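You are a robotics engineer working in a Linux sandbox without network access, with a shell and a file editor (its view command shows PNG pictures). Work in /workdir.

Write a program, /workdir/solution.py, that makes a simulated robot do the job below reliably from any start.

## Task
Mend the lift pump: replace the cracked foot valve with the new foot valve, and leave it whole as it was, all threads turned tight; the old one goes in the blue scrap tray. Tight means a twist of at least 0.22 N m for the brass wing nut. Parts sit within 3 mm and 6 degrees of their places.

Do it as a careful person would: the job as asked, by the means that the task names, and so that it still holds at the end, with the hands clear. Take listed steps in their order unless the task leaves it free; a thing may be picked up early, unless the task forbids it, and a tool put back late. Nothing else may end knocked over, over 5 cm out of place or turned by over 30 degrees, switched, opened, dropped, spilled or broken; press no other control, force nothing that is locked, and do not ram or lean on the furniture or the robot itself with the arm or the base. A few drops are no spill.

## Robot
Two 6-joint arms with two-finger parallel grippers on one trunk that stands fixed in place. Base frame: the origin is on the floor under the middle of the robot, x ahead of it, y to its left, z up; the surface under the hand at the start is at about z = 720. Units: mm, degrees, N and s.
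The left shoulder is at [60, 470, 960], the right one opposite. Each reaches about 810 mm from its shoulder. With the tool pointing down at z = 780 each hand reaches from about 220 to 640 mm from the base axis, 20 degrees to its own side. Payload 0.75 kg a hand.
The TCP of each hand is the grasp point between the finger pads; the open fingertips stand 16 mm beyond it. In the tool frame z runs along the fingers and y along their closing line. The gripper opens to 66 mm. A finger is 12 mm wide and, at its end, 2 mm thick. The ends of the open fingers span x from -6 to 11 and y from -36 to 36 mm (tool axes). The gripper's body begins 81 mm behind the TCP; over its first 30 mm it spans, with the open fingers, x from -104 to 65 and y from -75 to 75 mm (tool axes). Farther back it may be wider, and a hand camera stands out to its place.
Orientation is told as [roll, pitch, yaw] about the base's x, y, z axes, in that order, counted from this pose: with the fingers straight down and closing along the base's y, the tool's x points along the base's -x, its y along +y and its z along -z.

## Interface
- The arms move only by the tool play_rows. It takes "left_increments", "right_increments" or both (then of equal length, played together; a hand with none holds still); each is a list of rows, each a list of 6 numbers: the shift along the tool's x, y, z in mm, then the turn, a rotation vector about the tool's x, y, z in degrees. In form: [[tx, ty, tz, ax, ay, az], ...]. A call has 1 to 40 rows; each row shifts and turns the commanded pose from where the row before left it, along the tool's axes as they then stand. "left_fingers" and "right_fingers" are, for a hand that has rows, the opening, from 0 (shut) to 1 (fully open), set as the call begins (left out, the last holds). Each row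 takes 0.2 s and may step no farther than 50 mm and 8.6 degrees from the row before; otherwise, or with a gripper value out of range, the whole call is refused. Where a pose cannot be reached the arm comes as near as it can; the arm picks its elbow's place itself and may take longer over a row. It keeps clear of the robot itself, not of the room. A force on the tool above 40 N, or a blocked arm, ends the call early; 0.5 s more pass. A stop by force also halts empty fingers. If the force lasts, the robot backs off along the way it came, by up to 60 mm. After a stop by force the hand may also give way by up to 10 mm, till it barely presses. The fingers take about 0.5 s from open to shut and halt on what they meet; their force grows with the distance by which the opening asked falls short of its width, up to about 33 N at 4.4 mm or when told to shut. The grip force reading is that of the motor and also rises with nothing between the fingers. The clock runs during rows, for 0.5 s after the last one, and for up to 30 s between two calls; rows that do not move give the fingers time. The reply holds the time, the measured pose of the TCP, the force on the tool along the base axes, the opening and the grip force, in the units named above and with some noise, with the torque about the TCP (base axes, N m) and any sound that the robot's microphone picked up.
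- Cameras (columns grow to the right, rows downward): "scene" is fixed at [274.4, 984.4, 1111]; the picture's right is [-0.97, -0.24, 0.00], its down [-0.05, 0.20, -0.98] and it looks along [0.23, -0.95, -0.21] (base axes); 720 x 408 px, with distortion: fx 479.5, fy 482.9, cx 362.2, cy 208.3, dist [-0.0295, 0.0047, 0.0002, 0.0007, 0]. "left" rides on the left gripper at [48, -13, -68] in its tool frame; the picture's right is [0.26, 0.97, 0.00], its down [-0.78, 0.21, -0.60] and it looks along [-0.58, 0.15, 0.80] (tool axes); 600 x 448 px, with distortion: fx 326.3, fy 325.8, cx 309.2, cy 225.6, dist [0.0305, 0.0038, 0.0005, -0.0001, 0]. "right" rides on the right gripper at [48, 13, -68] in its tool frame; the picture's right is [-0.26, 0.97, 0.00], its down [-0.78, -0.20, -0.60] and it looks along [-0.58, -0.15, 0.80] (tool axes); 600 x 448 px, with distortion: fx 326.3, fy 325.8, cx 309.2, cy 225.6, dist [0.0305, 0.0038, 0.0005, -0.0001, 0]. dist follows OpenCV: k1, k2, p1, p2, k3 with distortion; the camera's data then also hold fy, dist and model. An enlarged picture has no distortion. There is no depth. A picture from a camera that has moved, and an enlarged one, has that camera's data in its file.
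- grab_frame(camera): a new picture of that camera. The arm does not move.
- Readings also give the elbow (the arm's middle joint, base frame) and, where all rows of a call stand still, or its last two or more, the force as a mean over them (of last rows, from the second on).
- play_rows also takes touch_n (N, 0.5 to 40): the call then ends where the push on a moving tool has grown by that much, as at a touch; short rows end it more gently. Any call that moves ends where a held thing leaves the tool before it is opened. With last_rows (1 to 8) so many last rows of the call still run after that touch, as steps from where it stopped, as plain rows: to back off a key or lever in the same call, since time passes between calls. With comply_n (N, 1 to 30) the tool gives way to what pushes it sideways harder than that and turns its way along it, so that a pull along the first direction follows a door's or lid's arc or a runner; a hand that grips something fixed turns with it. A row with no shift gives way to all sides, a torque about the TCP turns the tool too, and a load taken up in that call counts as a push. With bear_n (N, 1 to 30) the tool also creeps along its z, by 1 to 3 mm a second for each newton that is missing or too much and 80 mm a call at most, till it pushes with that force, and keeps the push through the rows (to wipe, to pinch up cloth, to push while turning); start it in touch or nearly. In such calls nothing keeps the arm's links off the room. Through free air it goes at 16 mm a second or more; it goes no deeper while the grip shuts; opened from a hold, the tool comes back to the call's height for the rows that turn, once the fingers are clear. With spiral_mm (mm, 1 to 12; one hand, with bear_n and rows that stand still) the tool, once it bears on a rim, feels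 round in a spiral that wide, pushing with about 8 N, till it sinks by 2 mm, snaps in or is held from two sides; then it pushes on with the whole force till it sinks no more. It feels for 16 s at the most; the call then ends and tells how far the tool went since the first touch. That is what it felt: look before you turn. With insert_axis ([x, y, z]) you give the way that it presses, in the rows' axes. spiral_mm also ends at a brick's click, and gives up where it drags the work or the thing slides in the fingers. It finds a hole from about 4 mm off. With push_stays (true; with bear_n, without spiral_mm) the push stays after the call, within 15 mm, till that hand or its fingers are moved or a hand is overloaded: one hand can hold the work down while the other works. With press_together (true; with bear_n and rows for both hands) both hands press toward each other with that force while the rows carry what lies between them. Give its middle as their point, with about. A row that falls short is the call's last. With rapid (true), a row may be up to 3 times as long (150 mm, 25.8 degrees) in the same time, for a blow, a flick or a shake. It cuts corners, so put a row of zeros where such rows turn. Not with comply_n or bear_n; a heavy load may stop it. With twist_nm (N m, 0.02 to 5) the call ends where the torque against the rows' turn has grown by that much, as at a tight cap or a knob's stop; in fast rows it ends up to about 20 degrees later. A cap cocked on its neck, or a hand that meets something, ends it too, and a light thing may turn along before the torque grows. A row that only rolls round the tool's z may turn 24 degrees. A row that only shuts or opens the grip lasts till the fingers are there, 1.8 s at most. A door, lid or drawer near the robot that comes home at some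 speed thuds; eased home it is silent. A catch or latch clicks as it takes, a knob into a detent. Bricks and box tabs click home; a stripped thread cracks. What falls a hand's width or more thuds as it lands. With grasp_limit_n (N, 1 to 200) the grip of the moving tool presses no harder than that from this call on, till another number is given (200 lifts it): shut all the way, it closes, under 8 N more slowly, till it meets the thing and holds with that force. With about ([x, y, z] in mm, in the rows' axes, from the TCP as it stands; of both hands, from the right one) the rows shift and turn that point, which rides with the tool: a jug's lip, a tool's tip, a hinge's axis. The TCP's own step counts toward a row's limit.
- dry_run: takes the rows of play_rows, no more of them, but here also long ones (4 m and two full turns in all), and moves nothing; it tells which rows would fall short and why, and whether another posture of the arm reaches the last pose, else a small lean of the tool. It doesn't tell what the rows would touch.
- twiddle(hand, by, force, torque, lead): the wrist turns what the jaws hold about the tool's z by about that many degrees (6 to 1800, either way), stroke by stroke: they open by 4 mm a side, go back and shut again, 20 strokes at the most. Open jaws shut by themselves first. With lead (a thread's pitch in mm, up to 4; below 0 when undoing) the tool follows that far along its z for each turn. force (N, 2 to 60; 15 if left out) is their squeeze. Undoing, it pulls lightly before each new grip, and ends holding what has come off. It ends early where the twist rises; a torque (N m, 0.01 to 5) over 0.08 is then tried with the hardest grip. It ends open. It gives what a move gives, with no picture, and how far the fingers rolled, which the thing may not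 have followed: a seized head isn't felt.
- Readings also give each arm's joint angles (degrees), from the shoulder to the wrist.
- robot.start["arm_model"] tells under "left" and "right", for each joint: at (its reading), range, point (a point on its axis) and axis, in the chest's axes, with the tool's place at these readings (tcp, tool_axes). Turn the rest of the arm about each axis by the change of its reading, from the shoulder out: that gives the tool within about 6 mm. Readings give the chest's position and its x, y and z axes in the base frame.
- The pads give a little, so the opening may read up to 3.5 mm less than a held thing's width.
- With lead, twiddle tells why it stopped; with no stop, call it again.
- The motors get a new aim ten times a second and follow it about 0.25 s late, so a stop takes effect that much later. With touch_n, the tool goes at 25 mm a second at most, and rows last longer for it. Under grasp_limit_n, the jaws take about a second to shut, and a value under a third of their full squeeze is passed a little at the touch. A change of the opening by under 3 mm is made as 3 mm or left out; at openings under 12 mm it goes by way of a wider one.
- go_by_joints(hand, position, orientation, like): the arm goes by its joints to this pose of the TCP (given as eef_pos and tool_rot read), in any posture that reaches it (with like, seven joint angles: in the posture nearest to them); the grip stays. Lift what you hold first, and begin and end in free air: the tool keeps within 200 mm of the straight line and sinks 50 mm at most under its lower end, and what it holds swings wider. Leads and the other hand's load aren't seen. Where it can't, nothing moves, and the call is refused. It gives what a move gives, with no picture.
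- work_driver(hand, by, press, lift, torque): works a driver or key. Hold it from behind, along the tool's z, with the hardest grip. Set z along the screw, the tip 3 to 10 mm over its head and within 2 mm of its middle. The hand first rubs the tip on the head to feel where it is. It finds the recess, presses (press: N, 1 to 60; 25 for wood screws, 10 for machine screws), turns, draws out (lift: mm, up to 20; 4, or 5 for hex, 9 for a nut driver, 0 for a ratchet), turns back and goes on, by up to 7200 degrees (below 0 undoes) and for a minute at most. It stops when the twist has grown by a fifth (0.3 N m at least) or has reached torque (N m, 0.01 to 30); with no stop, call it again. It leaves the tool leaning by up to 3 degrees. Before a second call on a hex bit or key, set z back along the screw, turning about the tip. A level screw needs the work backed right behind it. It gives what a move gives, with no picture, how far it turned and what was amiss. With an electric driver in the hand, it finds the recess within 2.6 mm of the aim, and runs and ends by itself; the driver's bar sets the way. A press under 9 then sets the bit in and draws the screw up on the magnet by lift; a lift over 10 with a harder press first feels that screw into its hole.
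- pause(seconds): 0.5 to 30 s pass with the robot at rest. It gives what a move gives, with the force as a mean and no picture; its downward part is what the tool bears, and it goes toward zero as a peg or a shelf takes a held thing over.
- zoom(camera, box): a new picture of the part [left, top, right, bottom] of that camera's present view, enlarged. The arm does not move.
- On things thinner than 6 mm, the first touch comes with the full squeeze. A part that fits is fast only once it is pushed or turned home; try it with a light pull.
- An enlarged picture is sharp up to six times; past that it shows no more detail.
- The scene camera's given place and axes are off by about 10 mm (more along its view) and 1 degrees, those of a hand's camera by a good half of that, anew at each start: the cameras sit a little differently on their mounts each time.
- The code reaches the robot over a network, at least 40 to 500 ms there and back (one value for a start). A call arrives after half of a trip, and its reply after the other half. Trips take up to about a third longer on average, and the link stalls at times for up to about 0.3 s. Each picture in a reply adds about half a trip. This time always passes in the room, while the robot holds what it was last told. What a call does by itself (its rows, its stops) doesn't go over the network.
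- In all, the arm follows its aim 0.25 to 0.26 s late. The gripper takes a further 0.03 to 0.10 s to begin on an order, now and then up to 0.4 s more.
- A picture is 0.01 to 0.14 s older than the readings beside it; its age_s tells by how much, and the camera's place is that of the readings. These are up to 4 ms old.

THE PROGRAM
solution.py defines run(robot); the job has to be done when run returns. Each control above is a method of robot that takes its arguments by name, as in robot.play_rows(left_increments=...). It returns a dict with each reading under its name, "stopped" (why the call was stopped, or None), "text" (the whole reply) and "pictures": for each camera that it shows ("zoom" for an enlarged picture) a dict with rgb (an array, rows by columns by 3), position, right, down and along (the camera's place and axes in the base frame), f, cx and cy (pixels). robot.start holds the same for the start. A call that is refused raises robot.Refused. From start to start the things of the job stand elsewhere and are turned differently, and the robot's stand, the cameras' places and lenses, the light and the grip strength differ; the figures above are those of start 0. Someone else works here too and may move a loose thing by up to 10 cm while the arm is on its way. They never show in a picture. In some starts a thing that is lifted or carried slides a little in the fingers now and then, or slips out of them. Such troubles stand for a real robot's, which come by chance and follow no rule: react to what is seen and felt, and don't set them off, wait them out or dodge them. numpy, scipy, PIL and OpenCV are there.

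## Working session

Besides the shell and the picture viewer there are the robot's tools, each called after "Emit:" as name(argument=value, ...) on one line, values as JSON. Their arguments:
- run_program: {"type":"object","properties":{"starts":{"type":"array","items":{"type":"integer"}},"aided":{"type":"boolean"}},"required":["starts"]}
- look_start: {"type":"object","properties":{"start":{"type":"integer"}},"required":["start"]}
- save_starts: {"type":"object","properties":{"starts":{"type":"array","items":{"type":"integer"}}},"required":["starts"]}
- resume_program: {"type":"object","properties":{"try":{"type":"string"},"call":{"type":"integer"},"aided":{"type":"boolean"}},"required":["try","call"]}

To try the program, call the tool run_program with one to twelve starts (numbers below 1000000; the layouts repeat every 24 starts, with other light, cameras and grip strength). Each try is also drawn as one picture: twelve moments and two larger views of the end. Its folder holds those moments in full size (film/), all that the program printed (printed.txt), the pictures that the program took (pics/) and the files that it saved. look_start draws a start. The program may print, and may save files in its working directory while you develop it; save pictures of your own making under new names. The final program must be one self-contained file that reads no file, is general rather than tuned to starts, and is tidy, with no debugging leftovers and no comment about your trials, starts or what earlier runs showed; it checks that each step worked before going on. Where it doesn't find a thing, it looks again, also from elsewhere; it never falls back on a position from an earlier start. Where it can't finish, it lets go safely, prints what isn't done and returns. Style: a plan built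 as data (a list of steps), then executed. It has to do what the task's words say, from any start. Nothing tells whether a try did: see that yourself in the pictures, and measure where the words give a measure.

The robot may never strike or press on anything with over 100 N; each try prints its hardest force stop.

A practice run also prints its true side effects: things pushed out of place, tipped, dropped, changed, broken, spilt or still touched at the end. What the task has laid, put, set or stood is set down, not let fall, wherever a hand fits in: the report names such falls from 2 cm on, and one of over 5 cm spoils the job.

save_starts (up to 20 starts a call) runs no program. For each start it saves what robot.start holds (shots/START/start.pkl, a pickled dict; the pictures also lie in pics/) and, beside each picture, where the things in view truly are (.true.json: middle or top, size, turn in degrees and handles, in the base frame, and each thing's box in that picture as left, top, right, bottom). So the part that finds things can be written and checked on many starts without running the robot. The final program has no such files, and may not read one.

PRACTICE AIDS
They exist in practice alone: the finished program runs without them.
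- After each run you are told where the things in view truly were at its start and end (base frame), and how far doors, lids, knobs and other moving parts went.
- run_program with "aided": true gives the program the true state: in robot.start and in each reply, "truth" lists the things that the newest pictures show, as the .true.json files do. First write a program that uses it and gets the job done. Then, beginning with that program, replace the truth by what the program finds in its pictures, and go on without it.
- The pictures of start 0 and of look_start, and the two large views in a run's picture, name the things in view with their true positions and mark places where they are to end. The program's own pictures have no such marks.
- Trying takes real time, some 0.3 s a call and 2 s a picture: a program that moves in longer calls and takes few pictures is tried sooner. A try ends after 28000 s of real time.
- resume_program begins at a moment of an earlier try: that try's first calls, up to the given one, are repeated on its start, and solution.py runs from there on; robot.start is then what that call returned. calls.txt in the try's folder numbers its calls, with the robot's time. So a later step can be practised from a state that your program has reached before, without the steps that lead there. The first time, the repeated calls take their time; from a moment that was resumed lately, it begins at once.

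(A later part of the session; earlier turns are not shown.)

```bash
cd /workdir && cat src/g_*.py
```

```text
# ---------------------------------------------------------------- handling parts

class Grip(NamedTuple):
    tips: float  # height of the fingertips over the part's underside
    forward: float  # where the part's axis lies on the x of an upright tool
    width: float
    opening: float
    approach: float  # how far over the grip the fingers are clear of the part
    weight: float = 0.0
    yaws: tuple = tuple(range(0, 360, 15))


GRIPS = {
    "knob": Grip(18, 3, 34.5, 60, 24),
    "plunger": Grip(119, 3, 9, 34, 17),
    "nut": Grip(5, 0, 17.3, 49, 22, yaws=(90, 270)),
    "barrel": Grip(79, 3, 55, FULL_OPENING, 40, 5.5, (60, 120, 240, 300)),
    "valve": Grip(13, 3, 20.5, 33, 16, yaws=tuple(range(0, 360, 5))),
}
LEANING_ON_NUT = GRIPS["nut"]._replace(tips=3, forward=3, opening=34)
# For a part that lies anyhow: the height on its axis at which it is widest, and how far off the fingers are clear of it.
WAISTS = {"knob": (25, 36), "nut": (17, 28), "valve": (2, 44)}
SEARCH_PLACES = np.array([(-170, 40), (-110, -260), (-110, 230), (-230, -120), (20, 170), (20, -170)])
LEANS = (0, -6, -12, -16, -20, -24, -28)


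def hand_at(x, y, tips, yaw, lean=0.0, forward=0.0):
    """The tool's pose with its fingertips at this height, leant about their closing line."""
    return upright(x, y, tips, yaw) @ pose(turn=(0, lean, 0)) @ DOWN @ pose((-forward, 0, -TIP[2]))


def grasp_of(name, yaw, lean):
    """The tool's pose in a part's own frame."""
    grip = LEANING_ON_NUT if lean and kind_of(name) == "nut" else GRIPS[kind_of(name)]
    return hand_at(0, 0, grip.tips, yaw, lean, grip.forward)


def swivelled(T, turn):
    """A pose in the hand, turned about the fingertips."""
    return pose(TIP, turn) @ shifted(T, -TIP)


def any_way_round(T):
    return [T @ upright(0, 0, 0, yaw) for yaw in range(0, 360, 5)]


class Handler:
    """Finds, takes, carries and places parts."""

    def __init__(self, arm):
        self.arm, self.bench, self.grip = arm, Bench(arm), GRIPS["knob"]

    @property
    def held(self):
        return next(iter(self.bench.riders(HAND)), None)

    def grips(self):
        """Whether the fingers are as far apart as the part between them is wide."""
        return abs(self.arm.opening - self.grip.width) < 4

    def is_loose(self, name):
        """Whether a part is neither on the pump nor in the hand."""
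        there = self.bench.where(name)
        return name not in SEATS or name != self.held and (norm(gap(there, SEATS[name])[:2]) > 12 or not stands(there))

    def in_seat(self, name, within=2.5):
        """Whether a part sits within so many mm of its seat, the spout within twice as many degrees."""
        off = gap(self.bench.where(name), SEATS[name])
        return norm(off[:3]) < within and (name != "barrel" or abs(off[5]) < 2 * within) and name not in self.bench.riders(HAND)

    def anchors(self):
        """The pump's parts that are in their seats; they help to tell where the camera is."""
        return {name: SEATED for name in ("head", "barrel") if self.in_seat(name, 6)}

    # ---- seeing

    def watch(self, point, tips, yaws=range(0, 360, 30)):
        """Takes a picture of a place from this height."""
        points = self.bench.obstacles()
        views = [hand_at(point[0], point[1], tips, yaw, forward=-back) for yaw in yaws for back in (55, 120)]
        best = max(views, key=lambda T: self.ease(T, self.arm.opening, points, self.bench.riders(HAND), 0.1))
        self.bench.travel(best, None if self.held else FULL_OPENING)
        return self.arm.picture()

    def find(self, name):
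        """Seeks a loose part: where it was last, wherever its colours show, and all over the space by the pump."""
        ahead, visited = list(SEARCH_PLACES), []
        if name in self.bench.places:
            last = self.bench.where(name)[:2, 3]
            ahead = [last, *sorted(ahead, key=lambda place: norm(place - last))]
        ahead *= 2
        while ahead and len(visited) < 18:
            place = ahead.pop(0)
            again = any(norm(place - other) < 30 for other in visited)
            visited.append(place)
            try:
                shot = self.watch(place, 260, (-90, 90)) if again else self.watch(place, 170)
            except Slip:
                raise
            except Trouble:
                continue
            hints = [hint for hint in self.bench.hints(name, shot, place, 330) if hint[0] < 170]
            if self.bench.spot(name, shot, hints):
                return
            ahead = [hint[:2] for hint in hints[:1] if all(norm(hint[:2] - other) > 40 for other in visited)] + ahead
        raise Trouble(f"the {name} is nowhere to be seen")

    def sight(self, name, shot=None):
        """Looks for a part at or near its known place."""
        bench, shot = self.bench, shot or self.arm.picture()
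        there = bench.where(name)
        if self.is_loose(name):
            place = (*middle_of(name, there)[:2], apply(there, SKINS[name])[:, 2].min())
            return bench.spot(name, shot, [place], [there]) or bench.spot(name, shot, bench.hints(name, shot, place, 130))
        if kind_of(name) == "nut":
            on_rod = upright(*SEATS[name][:2, 3], there[2, 3], yaw_of(there))
            guesses = [{name: on_rod @ upright(0, 0, 0, yaw)} for yaw in (0, -25, 25, -55, 55, 90)]
            return name in bench.look({name: ON_ROD, **self.anchors()}, 3, guesses, shot)
        anchors = {other: SEATED for other in self.anchors() if other not in (name, *bench.riders(name))}
        if name in ("plunger", "knob"):
            heights = [there[2, 3] - SEATS[name][2, 3], *np.linspace(0, PLUNGER_STROKE, 7)]
            return name in bench.look({name: SLIDING, **anchors}, 4, [{name: raised(SEATS[name], h)} for h in heights], shot)
        guesses = [{}] + [{name: there @ upright(0, 0, 0, yaw)} for yaw in (-9, 9) if name == "barrel"]
        return name in bench.look({name: SEATED if self.in_seat(name, 6) else SHIFTED, **anchors}, 4, guesses, shot)

    def side_views(self, name):
        """Pictures of a part's known place from its right and from its left, each taken when it is asked for."""
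        x, y, z = middle_of(name, self.bench.where(name))
        return (self.watch((x, y), max(170, z + 100), (45 * side, 75 * side)) for side in SIDES)

    def locate(self, name):
        """Looks for a part from where the hand is; then, if it should be on the pump, from two sides; then all over."""
        if self.sight(name):
            return
        if self.is_loose(name) or not any(self.sight(name, shot) for shot in self.side_views(name)):
            if kind_of(name) not in HEADINGS:
                raise Trouble(f"the {name} is not seen")
            self.find(name)

    def is_home(self, name, within=2.5):
        self.locate(name)
        return self.in_seat(name, within)

    def survey(self, barrel):
        """Looks from three sides at a barrel that has fallen, for the jolt shifts the head on it."""
        self.bench.head_play = JOLTED
        self.find(barrel)
        for shot in self.side_views(barrel):
            self.sight(barrel, shot)
        self.bench.head_play = RIDING

    def check_hold(self, others=None):
        """Measures how the held part sits in the fingers."""
        bench, name = self.bench, self.held
        loose = {**bench.with_head(name, IN_HAND), **(others or {})}
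        swung = [{name: swivelled(bench.places[name], (0, angle, 0)) @ upright(0, 0, 0, spin)}
                 for spin in ((0, -22, 22) if kind_of(name) == "nut" else [0]) for angle in (0, -12, 12, -24, 24)]
        if not (self.grips() and (name in bench.look(loose, 4) or name in bench.look(loose, 8, swung))):
            raise Trouble(f"the {name} is not in the fingers as it should be")

    # ---- choosing

    def ease(self, tool, opening, points, cargo=(), strain=3.0):
        """How well the hand fits at a pose: its room in mm, less for a long reach or a far turn of the wrist."""
        arm, roll = self.arm, self.arm.roll_at(tool)
        return (min(self.bench.room(tool, opening, points, cargo), 22) - strain * max(0, arm.stretch(tool) - arm.REACH + 2)
                - 3 * max(0, abs(roll) - 160) - 0.01 * abs(roll) - 0.015 * abs(roll - arm.q[5]))

    def upright_grasp(self, name, destinations=(), rise=30.0):
        """The most upright grasp that has room, and reach to rise this far, here and at one of the destinations."""
        grip, points, there = GRIPS[kind_of(name)], self.bench.obstacles([name]), self.bench.where(name)

        def ease(tool):
            return min(self.ease(raised(tool, height), grip.opening, points) for height in (0, rise))

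        rated = [(-99, -99, None)]
        for lean in LEANS:
            grasps = sorted((grasp_of(name, yaw, lean) for yaw in grip.yaws), key=lambda G: -ease(there @ G))
            for G in grasps[:1 if len(grip.yaws) > 4 else 4]:
                if self.is_loose(name) and not self.arm.can_take(there @ G):
                    continue
                both = min(ease(there @ G), max(max(ease(T @ G) for T in destinations or [there]), -4))
                hides_spout = name == "barrel" and G[0, 0] > 0
                rated.append((min(both, 8) + 0.02 * both - 0.12 * abs(lean) - 2 * hides_spout, ease(there @ G), G))
            if max(entry[0] for entry in rated) > 5:
                break
        _, room, grasp = max(rated, key=lambda entry: entry[0])
        if room < (1 if self.is_loose(name) and kind_of(name) in WAISTS else -6):
            raise Cramped(f"the hand has no room at the {name}")
        return grip, grasp

    def most_promising(self, rated, what):
        """Of (rating, tool pose, thing), the thing with the best rating whose pose the joints can take."""
        for rating, tool, thing in sorted(rated, key=lambda entry: -entry[0]):
            if rating > -25 and self.arm.can_take(tool) and self.arm.can_take(raised(tool, 40)):
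                return thing
        raise Trouble(f"the hand has no room to {what}")

    def rough_grasp(self, name):
        """Any grasp that has room; best, on a fallen part, is one across its axis and leant the way it has fallen."""
        (waist, approach), points, there = WAISTS[kind_of(name)], self.bench.obstacles([name]), self.bench.where(name)
        body, tilt, rated = apply(there, SKINS[name]), tilt_of(there), []
        heading = np.degrees(np.arctan2(there[1, 2], there[0, 2])) if 25 < tilt < 155 else yaw_of(there)
        for turn in range(0, 360, 30):
            across = not stands(there) and (turn % 180 == 0 or tilt > 155 and kind_of(name) != "nut")
            point = apply(there, (0, 0, waist)) if across else middle_of(name, there)
            for lean in range(-42, 43, 7):
                tool = hand_at(*point, heading + turn, lean, 3) @ pose((0, 0, 8))
                tool = raised(tool, max(0, body[:, 2].min() - 1 - apply(tool, FINGERS[1][0].points)[:, 2].min()))
                local = apply(inv(tool), body)
                opening = min(FULL_OPENING, 2 * np.abs(local[np.abs(local[:, 0] - 3) < 14, 1]).max() + 16)
                ease = min(self.ease(tool @ pose((0, 0, -back)), opening, points) for back in (0, approach + 25))
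                gain = -50 - abs(lean) / 4 if not across else abs(lean) if tilt > 155 else lean * np.cos(np.radians(turn))
                rating = min(3 * ease, 12 + 0.1 * ease) + 0.2 * min(gain, max(tilt - 55, 0))
                rated.append((rating, tool, (Grip(waist, 3, np.nan, opening, approach), inv(there) @ tool)))
        return self.most_promising(rated, f"take the {name}")

    def most_upright(self, name, place):
        """The most nearly upright pose in which the hand can bring the held part to a place."""
        points, rated = self.bench.obstacles(), []
        for yaw in range(0, 360, 20):
            for lean in range(-48, 49, 6):
                T = resting(name, hand_at(0, 0, 0, yaw, lean) @ self.bench.places[name], place)
                tool = self.tool_for(name, T)
                next_grasp = hand_at(*place[:2], 15, yaw, -0.8 * lean)
                ease = min(self.ease(G, self.grip.opening, points) for G in (tool, tool if stands(T) else next_grasp))
                rated.append((min(3 * ease, 15 + 0.1 * ease) - 0.15 * tilt_of(T) - 0.02 * abs(lean), tool, T))
        return self.most_promising(rated, f"stand the {name} up")

    def free_place(self, name, margin=0.0):
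        """A place on the table near the pump that leaves the hand room, both there and at all other things."""
        arm, bench, tall = self.arm, self.bench, name == "barrel"
        points = np.vstack([apply(bench.where(other), SKINS[other])[::3] for other in bench.places
                            if other not in bench.riders(HAND)])
        need, rated = np.where(points[:, 2] > 70, 105, 55) + 50 * tall + margin, []
        for x, y in ((x, y) for x in range(-260, 1, 20) for y in range(-260, 301, 20)):
            ahead = apply(inv(arm.calibration.stand()), (x, y, 0))[0]
            stretch = arm.stretch(hand_at(x, y, 100 + 100 * tall, 0))
            spare = min((norm(points[:, :2] - (x, y)) - need).min(), ahead - 310 - margin,
                        arm.REACH - 25 - margin - stretch, stretch - 290)
            rated.append((min(spare, 15) * 4 - 0.5 * np.hypot(x, y), x, y))
        return np.array([*max(rated)[1:], 0.0])

    def tool_for(self, name, T):
        """The tool's pose that gives the held part, or one that rides on it, this pose."""
        return T @ inv(self.bench.where(name, tool=np.eye(4)))

    def easiest(self, name, poses, strain=3.0):
        points = self.bench.obstacles()
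        return max(poses, key=lambda T: self.ease(self.tool_for(name, T), self.grip.opening, points, strain=strain))

    # ---- taking

    def adjust(self, goal, within, name):
        """Moves the hand a short way to a goal over a part, as exactly as the room about it allows."""
        arm, bench = self.arm, self.bench
        goal = arm.within_reach(goal)
        if bench.room(raised(goal, 15), arm.opening, bench.obstacles([name]), bench.riders(HAND)) > 11:
            return arm.settle(goal, within)
        for _ in range(3):
            off = gap(arm.tool, goal)
            if norm(off[:2]) > max(within, 1.2) or abs(off[2]) > 2:
                arm.move(goal, speed=40)

    def close_in(self, name, choose):
        """Brings the open fingers round a part, looking twice on the way. `choose` gives the grip and the grasp."""
        arm, bench = self.arm, self.bench
        stood = stands(bench.where(name))

        def hover(height):
            tool = bench.where(name) @ grasp
            return raised(tool, height) if grip in GRIPS.values() or not self.is_loose(name) else tool @ pose((0, 0, -height))

        def is_still_there(within):
            before = hover(0)
            self.locate(name)
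            if stands(bench.where(name)) != stood:
                raise Trouble(f"the {name} does not lie as it seemed to")
            off = gap(before, hover(0))
            return norm(off[:3]) < within and norm(off[3:]) < 20 and norm(gap(arm.tool, before)[:3]) < grip.approach + 45

        for _ in range(6):
            grip, grasp = choose()
            self.grip = grip
            bench.travel(hover(grip.approach + 25), grip.opening)
            if is_still_there(20):
                self.adjust(hover(grip.approach), 1.5, name)
                if is_still_there(5):
                    self.adjust(hover(grip.approach), 1.2, name)
                    arm.feel(hover(0), speed=40)
                    return arm.touch_up(hover(0))
        raise Trouble(f"the hand could not be lined up with the {name}")

    def shut_on(self, name):
        self.arm.grip(0)
        if not self.grips():
            raise Trouble(f"the fingers missed the {name}")

    def hold(self, name):
        """Notes that the part is in the hand, midway between the fingers, which square it if it is nearly so."""
        self.bench.put(name, self.bench.where(name), HAND)
        T = self.bench.places[name]
        if abs(T[1, 2]) < 0.4:
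            T = swivelled(T, np.degrees(np.cross(T[:3, 2], T[:3, 2] * (1, 0, 1))))
        self.bench.places[name] = shifted(T, (0, -middle_of(name, T)[1], 0))
        self.arm.load = self.grip.weight

    def reach_for(self, name, destinations=(), rise=30.0):
        """Shuts the fingers on a part that stands upright."""
        self.close_in(name, lambda: self.upright_grasp(name, destinations, rise))
        self.shut_on(name)

    def is_handy(self, name):
        """Whether a part stands upright where the hand has room for it."""
        try:
            return stands(self.bench.where(name)) and bool(self.upright_grasp(name))
        except Cramped:
            return False

    def make_handy(self, name):
        """Brings a loose part into the open and stands it up: it is taken leaning one way and set down leaning the other."""
        for _ in range(7):
            if kind_of(name) not in WAISTS or not self.is_loose(name) or self.is_handy(name):
                return
            self.close_in(name, lambda: self.rough_grasp(name))
            if 3 < self.arm.grip(0) < self.grip.opening - 4:
                self.hold(name)
                self.arm.move(raised(self.arm.tool, 35), speed=60)
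                self.lay_aside()
            else:
                self.back_off()
            self.locate(name)
        raise Trouble(f"the {name} could not be stood up in the open")

    def suits(self, name, destinations):
        """Whether the hand, as it holds a part, has room to bring it to one of these poses."""
        points = self.bench.obstacles()
        return any(self.ease(self.tool_for(name, T), self.grip.opening, points) > 4 for T in destinations)

    def pick_up(self, name, destinations=(), rise=30.0):
        """Lifts a part, unless it is in the hand already. A hold that suits no destination is changed in the open."""
        for last in (False, True):
            if self.held != name:
                self.make_handy(name)
                self.reach_for(name, destinations, rise)
                self.hold(name)
                self.arm.move(raised(self.arm.tool, 28), speed=60)
            self.check_hold()
            if last or not destinations or self.suits(name, destinations):
                return
            self.park(name)

    # ---- placing

    def back_off(self):
        """Opens the fingers and draws them up clear of the part. Empty ones, which could jam, open afterward."""
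        arm = self.arm
        arm.load = 0.0
        arm.relax()
        if arm.opening > 3 and arm.grip(self.grip.opening) < self.grip.opening - 4:
            arm.grip(arm.opening - 3)
        arm.move(raised(arm.tool, self.grip.approach + 12), speed=60)
        if arm.opening < self.grip.opening - 4:
            arm.grip(self.grip.opening)

    def set_down(self, name, place, by_sight=True):
        """Lowers the held part till it rests in this pose, and lets it go."""
        arm, bench = self.arm, self.bench
        floor = apply(place, SKINS[name])[:, 2].min()
        bench.travel(self.tool_for(name, raised(place, 36)))
        if by_sight:
            self.check_hold()
        arm.move(self.tool_for(name, raised(place, 10)), speed=60)
        sunk = raised(arm.tool, floor - 5 - apply(bench.where(name), SKINS[name])[:, 2].min())
        arm.load = 0.0
        arm.feel(sunk)
        there = bench.where(name)
        turn = upright(0, 0, 0, yaw_of(there)) if stands(place) else there
        bench.put(name, resting(name, turn, (*middle_of(name, there)[:2], floor)))
        self.back_off()

    def park(self, name):
        """Sees to it that a part which is off the pump stands on the table."""
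        if self.held == name:
            self.set_down(name, self.easiest(name, any_way_round(pose(self.free_place(name)))))
        self.locate(name)
        self.make_handy(name)

    def line_up(self, name, T, within, others=None):
        """Brings the held part to a pose in free air, by sight."""
        for _ in range(4):
            self.check_hold(others)
            off = gap(self.bench.where(name), T)
            if norm(off[:2]) < within and abs(off[2]) < 2.5 and norm(off[3:]) < 1.5:
                return
            self.adjust(self.tool_for(name, T), within * 0.7, name)

    def insert(self, name, seat, force, within):
        """Lowers the held part to its seat and presses on it. Tells whether it is down, to within this height."""
        arm, bench = self.arm, self.bench
        if arm.feel(raised(arm.tool, seat[2, 3] - bench.where(name)[2, 3]), speed=20):
            raise Trouble(f"something is in the way of the {name}")
        arm.bear(-force - arm.load)
        self.check_hold(self.anchors())
        off = gap(seat, bench.where(name))
        return -3 < off[2] < within and norm(off[:2]) < 3.5

    def lay_aside(self):
        """Sets the held part down at a free place, as nearly upright as the hand can."""
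        name = self.held
        self.set_down(name, self.most_upright(name, self.free_place(name, 45)), by_sight=False)

    def rises(self):
        """Lifts the hand a little. Tells whether what it holds has let it."""
        before = self.arm.tool
        self.arm.feel(raised(before, 22))
        return self.arm.tool[2, 3] > before[2, 3] + 7

    def recover(self, trouble, afresh):
        """Gets the hand clear after a trouble, and finds a part that has left the fingers or is stuck fast.

        A part that is still held is kept, unless the step is to begin afresh or the hold has changed.
        """
        bench, name = self.bench, self.held
        if name is None:
            return self.back_off()
        if self.arm.opening > 3 and not isinstance(trouble, Slip) and self.rises():
            if self.grips() and not afresh:
                return
            self.lay_aside()
        else:
            there = bench.where(name)
            seated = norm(gap(there, SEATS[name])[:2]) < 12
            height = THREAD_TOP if kind_of(name) == "nut" else SEATS[name][2, 3]
            bench.put(name, upright(*there[:2, 3], height if seated else 0, yaw_of(there)))
            self.back_off()
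            if name == "barrel" and not seated:
                return self.survey(name)
        self.locate(name)
```

```bash
cd /workdir && cat src/h_*.py
```

```text
# ---------------------------------------------------------------- the job

TIGHT_READING = 0.65  # N m at the wrist, its friction included: well over the 0.22 that a nut needs
BARREL_LIFT, BARREL_EXIT = 34.0, (-100, 0, 5)
NUTS = ("left nut", "right nut")


def start_looking(robot):
    """Finds the pump, takes the nearer arm for the work, and learns where its camera sits."""
    arms = [Arm(robot, hand) for hand in ("left", "right")]
    for view, doubt in first_views(robot, arms):
        fit = find_pump(view, raised(view.given, -TABLE_Z), doubt, (500, 0), 550, range(0, 360, 45))
        if fit:
            break
    else:
        raise Trouble("the pump is nowhere to be seen")
    arm, idle = sorted(arms, key=lambda a: norm(a.shoulder[:2] - fit.pump[:2, 3]))
    if abs(idle.tool[1, 3] - idle.shoulder[1]) > 100:
        idle.move(hand_at(380, idle.shoulder[1], max(idle.tool[2, 3] - TIP[2], 300), 0))
    arm.calibration = Calibration(arm.chain, raised(fit.pump, TABLE_Z), arm.given_mount, np.eye(6))
    return arm


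def first_views(robot, arms):
    """Pictures of the table, from more and more places, with how far off each camera may be."""
    scene, hand = [10, 10, 12, 1, 1, 1], [10, 10, 10, 3, 3, 3]
    yield View(robot.start["pictures"]["scene"]), scene
    yield View(robot.grab_frame(camera="scene")["pictures"]["scene"]), scene
    for share in (0.7, 0.35, 1.0):
        for arm in arms:
            arm.move(hand_at(330, share * arm.shoulder[1], 330, 0))
            yield arm.picture()[0], hand


class Job(Handler):
    """The steps of the repair. Each raises Trouble unless it has worked."""

    def measure_pump(self):
        """Learns where the camera sits on the hand, and where the hand truly is, from all sides of the pump."""
        arm, bench = self.arm, self.bench
        for x, y, yaw in ((-150, 0, 0), (-130, 130, -60), (-130, -130, 60), (-220, 0, 0)):
            arm.move(hand_at(x, y, 280, yaw), opening=FULL_OPENING)
            shots = [(arm.picture(), arm.opening)]
            arm.grip(24)
            shots.append((arm.picture(), arm.opening))
            arm.grip(FULL_OPENING)
            mount = find_mount([(shot[0], opening) for shot, opening in shots], arm.given_mount)
            (view, q), _ = shots[0]
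            fit = mount and find_pump(view, arm.calibration.tool(q) @ mount[0], [4, 4, 4, 3, 3, 3], (0, 0), 250, (0, -25, 25))
            if fit:
                break
        else:
            raise Trouble("the hand's camera does not find the pump")
        arm.calibration = Calibration(arm.chain, inv(arm.calibration.stand()) @ fit.pump, *mount)
        good = "base" in bench.look(self.anchors(), shot=(view, q), eye=inv(fit.pump) @ fit.camera)
        for x, y, tips, yaw in ((-60, 130, 225, -75), (-90, -110, 225, 75), (-120, 0, 190, 0)):
            bench.travel(hand_at(x, y, tips, yaw))
            good += "base" in bench.look(self.anchors(), 12)
        if good < 3:
            raise Trouble("the pictures of the pump do not agree")

    def take_off(self, name, loosen):
        """Frees a part from the pump, unless it is free already, and stands it on the table."""
        if self.held != name and not self.is_loose(name):
            loosen(self, name)
        self.park(name)

    def pull_off(self, knob):
        """The knob is a push fit: it draws the plunger up to the head, then comes off."""
        arm, bench = self.arm, self.bench
        self.reach_for(knob, rise=SEATS[knob][2, 3] + PLUNGER_STROKE + 32 - bench.where(knob)[2, 3])
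        self.hold(knob)
        start = raised(arm.tool, SEATS[knob][2, 3] - bench.where(knob)[2, 3])
        bench.put("plunger", raised(SEATS["plunger"], PLUNGER_STROKE))
        arm.load = 4.0
        arm.feel(raised(start, PLUNGER_STROKE))
        arm.load = 0.0
        for pull in (15, 20, 25, 30, 34):
            if arm.bear(pull, 5, start) or arm.tool[2, 3] > start[2, 3] + PLUNGER_STROKE + 12:
                break
        if arm.tool[2, 3] < start[2, 3] + PLUNGER_STROKE + 8:
            bench.put(knob, raised(SEATS[knob], PLUNGER_STROKE))
            raise Trouble("the knob does not come off")
        arm.move(raised(start, PLUNGER_STROKE + 32))
        self.check_hold()

    def lower_plunger(self):
        """Pushes the plunger down by its rod, harder and harder, till it stands on the foot valve."""
        arm, bench, seat = self.arm, self.bench, SEATS["plunger"]
        for _ in range(4):
            self.reach_for("plunger", [seat], 0)
            bottom = raised(arm.tool, seat[2, 3] - bench.where("plunger")[2, 3])
            arm.load = -4.0
            arm.feel(bottom, speed=25)
            arm.load = 0.0
            for force in (8, 12, 16, 20, 24):
                before = arm.tool[2, 3]
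                arm.bear(-force, over=bottom)
                if arm.tool[2, 3] < bottom[2, 3] + 1 and arm.tool[2, 3] > before - 1:
                    break
            bench.put("plunger", raised(seat, max(0, arm.tool[2, 3] - bottom[2, 3])))
            self.back_off()
            if self.is_home("plunger"):
                return
        raise Trouble("the plunger does not go down")

    def nut_grasp(self, nut, way):
        """The grasp across a nut's wings that leaves the wrist most room to turn this way, leant if it is far off."""
        arm, there = self.arm, self.bench.where(nut)
        for grip in (GRIPS["nut"], LEANING_ON_NUT):
            tools = [arm.within_reach(there @ hand_at(0, 0, grip.tips, yaw, 0, grip.forward)) for yaw in grip.yaws]
            tool = min((T for T in tools if abs(arm.roll_at(T)) < arm.ROLL), key=lambda T: way * arm.roll_at(T))
            if not leans(tool):
                break
        over_head = apply(tool, TIP)[2] - SEATS[nut][2, 3]
        return grip, inv(there) @ raised(tool, max(0, (5 if leans(tool) else 6.2) - over_head))

    def grip_nut(self, nut, way):
        """Takes a nut anew for a stroke this way. Upright fingers just roll back round it; leaning ones are lifted."""
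        grip, grasp = self.nut_grasp(nut, way)
        off = norm(gap(self.arm.tool, self.bench.where(nut) @ grasp)[:3])
        if not (off < 14 and grip == GRIPS["nut"] and self.rolls_back(nut, way)):
            if off < 28:
                self.back_off()
            self.close_in(nut, lambda: self.nut_grasp(nut, way))
        self.shut_on(nut)

    def rolls_back(self, nut, way):
        """Opens the fingers and rolls them back round the nut. Tells whether that went freely."""
        arm, bench = self.arm, self.bench
        arm.relax()
        arm.grip(GRIPS["nut"].opening)
        for first in (True, False):
            goal = bench.where(nut) @ self.nut_grasp(nut, way)[1]
            angle = arm.roll_at(goal) - arm.roll_at(arm.tool)
            if abs(angle) > 6:
                arm.touch_up(goal @ upright(0, 0, 0, angle))
                if arm.roll(angle, twist_nm=0.3):
                    return False
            if first and not self.sight(nut):
                return False
        arm.touch_up(goal)
        return True

    def angle_to(self, nut, height):
        """How far a nut has to turn on its thread to get to a height."""
        return (height - self.bench.where(nut)[2, 3]) / PITCH * 360

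    def turn(self, nut, angle, **options):
        """Turns the gripped nut by this angle, or as far as the wrist can. Gives why it stopped, if it did.

        Leaning fingers would climb up the nut as it turns, so they bear down on it.
        """
        arm, bench = self.arm, self.bench
        if leans(arm.tool):
            arm.bear(-3, 1)
        if arm.opening < self.grip.width / 2:
            raise Trouble(f"the fingers slid off the {nut}")
        before, there = arm.q[5], bench.where(nut)
        stopped = arm.roll(np.clip(angle, -arm.ROLL - before, arm.ROLL - before), **options)
        done = arm.q[5] - before
        height = np.clip(there[2, 3] + PITCH * done / 360, SEATS[nut][2, 3], THREAD_TOP)
        bench.put(nut, upright(*SEATS[nut][:2, 3], height, yaw_of(there) + done))
        return stopped

    def comes_off(self, nut):
        """Tries a light pull on the gripped nut, and lifts it away if it keeps following."""
        arm, bench = self.arm, self.bench
        arm.relax()
        tool, there = arm.tool, bench.where(nut)
        for rise in (4, 11):
            arm.bear(9 if leans(tool) else 7)
            if arm.tool[2, 3] < tool[2, 3] + rise:
                arm.relax()
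                return False
        bench.put(nut, arm.tool @ inv(tool) @ there)
        self.hold(nut)
        arm.feel(raised(tool, 30))
        return True

    def unscrew(self, nut):
        """Turns a nut till a pull takes it off. Leaning fingers, which would cock a free nut, try it more often."""
        arm = self.arm
        for stroke in range(40):
            if stroke == 0 or arm.q[5] > arm.ROLL - 20:
                self.grip_nut(nut, 1)
            self.turn(nut, max(self.angle_to(nut, THREAD_TOP) - 150, 45) if leans(arm.tool) else 360)
            if self.angle_to(nut, THREAD_TOP) < 430 and self.comes_off(nut):
                return self.check_hold()
        raise Trouble(f"the {nut} does not come off")

    def lift_out(self, barrel):
        """Lifts the barrel till its head is off the tie rods, then draws it out between them."""
        arm, bench = self.arm, self.bench
        for name in ("head", "plunger"):
            bench.put(name, bench.where(barrel) @ inv(SEATS[barrel]) @ SEATS[name], barrel)
        self.reach_for(barrel, rise=BARREL_LIFT)
        self.hold(barrel)
        goal = arm.tool
        for _ in range(3):
            goal[2, 3] = arm.tool[2, 3] + SEATS[barrel][2, 3] + BARREL_LIFT - bench.where(barrel)[2, 3]
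            arm.feel(goal)
            arm.touch_up(goal)
            self.check_hold()
            if bench.where("head")[2, 3] > ROD_TOP + 7:
                return arm.move(shifted(arm.tool, BARREL_EXIT), speed=80)
        raise Trouble("the barrel does not come up")

    def is_scrapped(self):
        there = self.bench.where("old valve")
        return self.held != "old valve" and self.bench.over_tray(middle_of("old valve", there)) and there[2, 3] < 35

    def scrap_old_valve(self):
        bench, name = self.bench, "old valve"
        if self.held != name:
            if self.is_scrapped() and not self.is_handy(name):
                return
            self.find("tray")
        self.pick_up(name)
        for _ in range(5):
            tray = bench.where("tray")
            places = [T for x in (0, -6, 6) for y in (0, -15, 15) for T in any_way_round(tray @ upright(x, y, TRAY_FLOOR))[::3]]
            place = self.easiest(name, places, strain=0.3)
            bench.travel(self.tool_for(name, raised(place, 90)))
            self.locate("tray")
            if norm(gap(tray, bench.where("tray"))[:2]) < 12:
                break
        else:
            raise Trouble("the hand could not be lined up with the tray")
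        self.set_down(name, bench.where("tray") @ inv(tray) @ place)
        self.locate(name)
        if not self.is_scrapped():
            raise Trouble("the old valve is not in the tray")

    def fit_in(self, name, hover, force, within):
        """Takes a round part, lines it up this high over its seat, and lowers it in."""
        arm, bench = self.arm, self.bench
        self.pick_up(name, any_way_round(SEATS[name]))
        seat = self.easiest(name, any_way_round(raised(SEATS[name], hover + 10))) @ pose((0, 0, -hover - 10))
        bench.travel(self.tool_for(name, raised(seat, hover + 10)))
        for _ in range(4):
            self.line_up(name, raised(seat, hover), 1.1, self.anchors())
            over = arm.tool
            if self.insert(name, seat, force, within):
                bench.put(name, bench.where(name))
                return self.back_off()
            arm.feel(over)
        raise Trouble(f"the {name} does not go into its place")

    def seat_new_valve(self):
        self.fit_in("new valve", 18, 4, 2.5)
        if not self.is_home("new valve"):
            raise Trouble("the new valve is not in its seat")

    def head_is_threaded(self):
        """Whether both ears of the head are down over the tie rods, not hanging on their ends."""
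        if "head" not in self.bench.look({"head": HANGING}, 5):
            raise Trouble("the head is not seen")
        return apply(self.bench.where("head"), [(0, side * ROD_Y, 0) for side in SIDES])[:, 2].max() < ROD_TOP - 2

    def thread_head(self):
        """Lowers the barrel till the head that rides on it has taken both tie rods."""
        arm, bench = self.arm, self.bench
        for _ in range(5):
            self.line_up("head", upright(0, 0, ROD_TOP + 6), 0.8)
            over, riding = arm.tool, bench.places["head"]
            arm.feel(raised(over, ROD_TOP - 6 - bench.where("head")[2, 3]), speed=20)
            for radius in (2.0, 3.5, None):
                if self.head_is_threaded():
                    return
                if radius:
                    arm.rub(radius)
            arm.feel(over)
            bench.places["head"] = riding
        raise Trouble("the head does not go over the tie rods")

    def seat_barrel(self):
        arm, bench, name = self.arm, self.bench, "barrel"
        if self.held != name and not self.is_loose(name):
            self.lift_out(name)
        self.pick_up(name, [SEATS[name]], BARREL_LIFT)
        over = raised(SEATS["head"], BARREL_LIFT)
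        bench.travel(shifted(self.tool_for("head", over), BARREL_EXIT))
        self.check_hold()
        arm.move(raised(self.tool_for("head", over), 5), speed=60)
        self.thread_head()
        for force in (6, 10, 16, 24):
            arm.feel(self.tool_for(name, raised(SEATS[name], 12)), speed=20)
            if self.insert(name, SEATS[name], force, 2.5) and abs(yaw_of(bench.where(name))) < 3:
                break
        else:
            raise Trouble("the barrel does not go into its seat")
        for part in ("head", name):
            bench.put(part, bench.where(part))
        bench.put("plunger", SEATS["plunger"])
        self.back_off()
        if not (self.is_home("head") and self.is_home(name)):
            raise Trouble("the barrel and its head are not down")

    def start_nut(self, nut):
        """Sets a nut on its tie rod and turns it till the thread holds."""
        arm, bench = self.arm, self.bench
        if self.held != nut and not self.is_loose(nut):
            self.unscrew(nut)
        ways = any_way_round(upright(*SEATS[nut][:2, 3], THREAD_TOP))
        self.pick_up(nut, ways[::3], 25)
        start = self.easiest(nut, [T for T in ways if -10 < arm.roll_at(self.tool_for(nut, T)) < 160])
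        bench.travel(self.tool_for(nut, raised(start, 25)))
        for _ in range(5):
            self.line_up(nut, raised(start, 8), 1.0, self.anchors())
            over = arm.tool
            if not self.insert(nut, start, 6, 1.3):
                arm.feel(raised(over, 4))
                continue
            self.turn(nut, -80 if leans(arm.tool) else -180)
            if not self.comes_off(nut):
                return
        raise Trouble(f"the {nut} does not take its thread")

    def run_down(self, nut):
        """Runs a nut down to just over the head, which one tight nut alone would tip."""
        stopped = None
        for _ in range(20):
            self.grip_nut(nut, -1)
            angle = self.angle_to(nut, SEATS[nut][2, 3] + 0.15)
            if angle > (-300 if stopped else -70):
                return self.back_off()
            stopped = self.turn(nut, angle, twist_nm=0.25)
        raise Trouble(f"the {nut} does not run down")

    def is_tight(self, nut):
        """Turns the gripped nut on in small steps till the wrist feels the full twist."""
        for _ in range(20):
            if abs(self.arm.reading("wrist_torque")[2]) > TIGHT_READING:
                return True
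            self.turn(nut, -4)
        return False

    def tighten(self, nut):
        for _ in range(20):
            self.grip_nut(nut, -1)
            near = self.bench.where(nut)[2, 3] < SEATS[nut][2, 3] + 2
            if self.turn(nut, -360, step=10 if near else 23, twist_nm=0.25) and self.is_tight(nut):
                break
        else:
            raise Trouble(f"the {nut} does not get tight")
        self.back_off()
        if not self.is_home(nut, 1.5):
            raise Trouble(f"the {nut} is tight but not down")

    def put_knob_on(self):
        self.arm.heard.clear()
        if self.held == "knob" or self.is_loose("knob"):
            self.fit_in("knob", 23, 8, 8)

    def press_knob(self):
        """Presses on the knob with shut fingertips, harder and harder, till it snaps home."""
        arm, bench = self.arm, self.bench
        tip = bench.where("knob")[2, 3] + SKINS["knob"][:, 2].max()
        top = arm.within_reach(hand_at(0, 0, tip, yaw_of(arm.tool), forward=TIP[0]))
        bench.travel(raised(top, 12), 0)
        self.adjust(raised(top, 8), 1.5, "knob")
        arm.feel(top, speed=20)
        for force in (8, 14, 20, 26, 31, 35):
            if any("snap" in sound for sound in arm.heard) or arm.bear(-force, 4, top):
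                break
        arm.relax()
        arm.move(raised(top, 30), speed=60)
        arm.grip(FULL_OPENING)
        if not self.is_home("knob"):
            raise Trouble("the knob is not home")

    def check_tray(self):
        for name in ("tray", "old valve"):
            self.find(name)
        if not self.is_scrapped():
            self.scrap_old_valve()

    def inspect(self):
        """Looks the pump over from three sides, and leaves the hand clear of all."""
        bench, parts = self.bench, ["barrel", "head", "knob", *NUTS]
        seen = set()
        for x, y, yaw in ((-90, -110, 60), (-60, 130, -75), (-130, 0, 0)):
            bench.travel(hand_at(x, y, 250, yaw))
            seen |= set(bench.look({name: ON_ROD if name in NUTS else SHIFTED for name in parts}))
        for name in parts:
            if name not in seen or not self.in_seat(name, 3):
                raise Trouble(f"the {name} is not in its place")

    def let_go(self):
        """Leaves the hand empty and clear when the job cannot be finished."""
        if self.held and self.arm.opening > 3:
            self.lay_aside()
        else:
            self.back_off()
        self.bench.travel(hand_at(-130, 0, 250, 0))


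PLAN = [
    ("measure the pump", Job.measure_pump),
    ("find the new valve", Job.find, "new valve"),
    ("find the tray", Job.find, "tray"),
    ("pull the knob off", Job.take_off, "knob", Job.pull_off),
    ("push the plunger down", Job.lower_plunger),
    ("unscrew the left wing nut", Job.take_off, "left nut", Job.unscrew),
    ("unscrew the right wing nut", Job.take_off, "right nut", Job.unscrew),
    ("lift off the barrel with its head and plunger", Job.take_off, "barrel", Job.lift_out),
    ("lay the cracked valve in the tray", Job.scrap_old_valve),
    ("seat the new valve", Job.seat_new_valve),
    ("put the barrel back with its head and plunger", Job.seat_barrel),
    ("start the left wing nut", Job.start_nut, "left nut"),
    ("run the left wing nut down", Job.run_down, "left nut"),
    ("start the right wing nut", Job.start_nut, "right nut"),
    ("screw the right wing nut tight", Job.tighten, "right nut"),
    ("screw the left wing nut tight", Job.tighten, "left nut"),
    ("try the right wing nut again", Job.tighten, "right nut"),
    ("put the knob on the plunger", Job.put_knob_on),
    ("press the knob home", Job.press_knob),
    ("see that the cracked valve lies in the tray", Job.check_tray),
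    ("look the pump over", Job.inspect),
]
TRIES = 6


def attempt(job, step, things, refused):
    """Tries a step till it works. Gives the last trouble if it never does."""
    trouble = None
    for number in range(TRIES):
        try:
            if trouble:
                job.recover(trouble, afresh=number % 2 == 0)
            step(job, *things)
            return None
        except (Trouble, refused) as error:
            trouble = error
            print(f"  {trouble}")
    return trouble


def run(robot):
    try:
        job = Job(start_looking(robot))
    except (Trouble, robot.Refused) as trouble:
        return print(f"Nothing is done: {trouble}.")
    for number, (words, step, *things) in enumerate(PLAN):
        print(words)
        trouble = attempt(job, step, things, robot.Refused)
        if trouble:
            attempt(job, Job.let_go, (), robot.Refused)
            return print(f"Stopped: {trouble}. Not done: {'; '.join(words for words, *_ in PLAN[number:])}.")
    print("The pump is mended and the cracked valve lies in the tray.")
```

```bash
cd /workdir && cat src/[a-h]_*.py > solution.py && cp -r src src_048 && python -c "import solution; print(len(solution.PLAN))" && grep -n -i -E "truth|open\(|pickle|debug|start [0-9]|run [0-9]" solution.py; wc -l solution.py; md5sum solution.py
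```

```text
21
1996 solution.py
f4089caadda938801b0f96906a8e5ec6  solution.py
```

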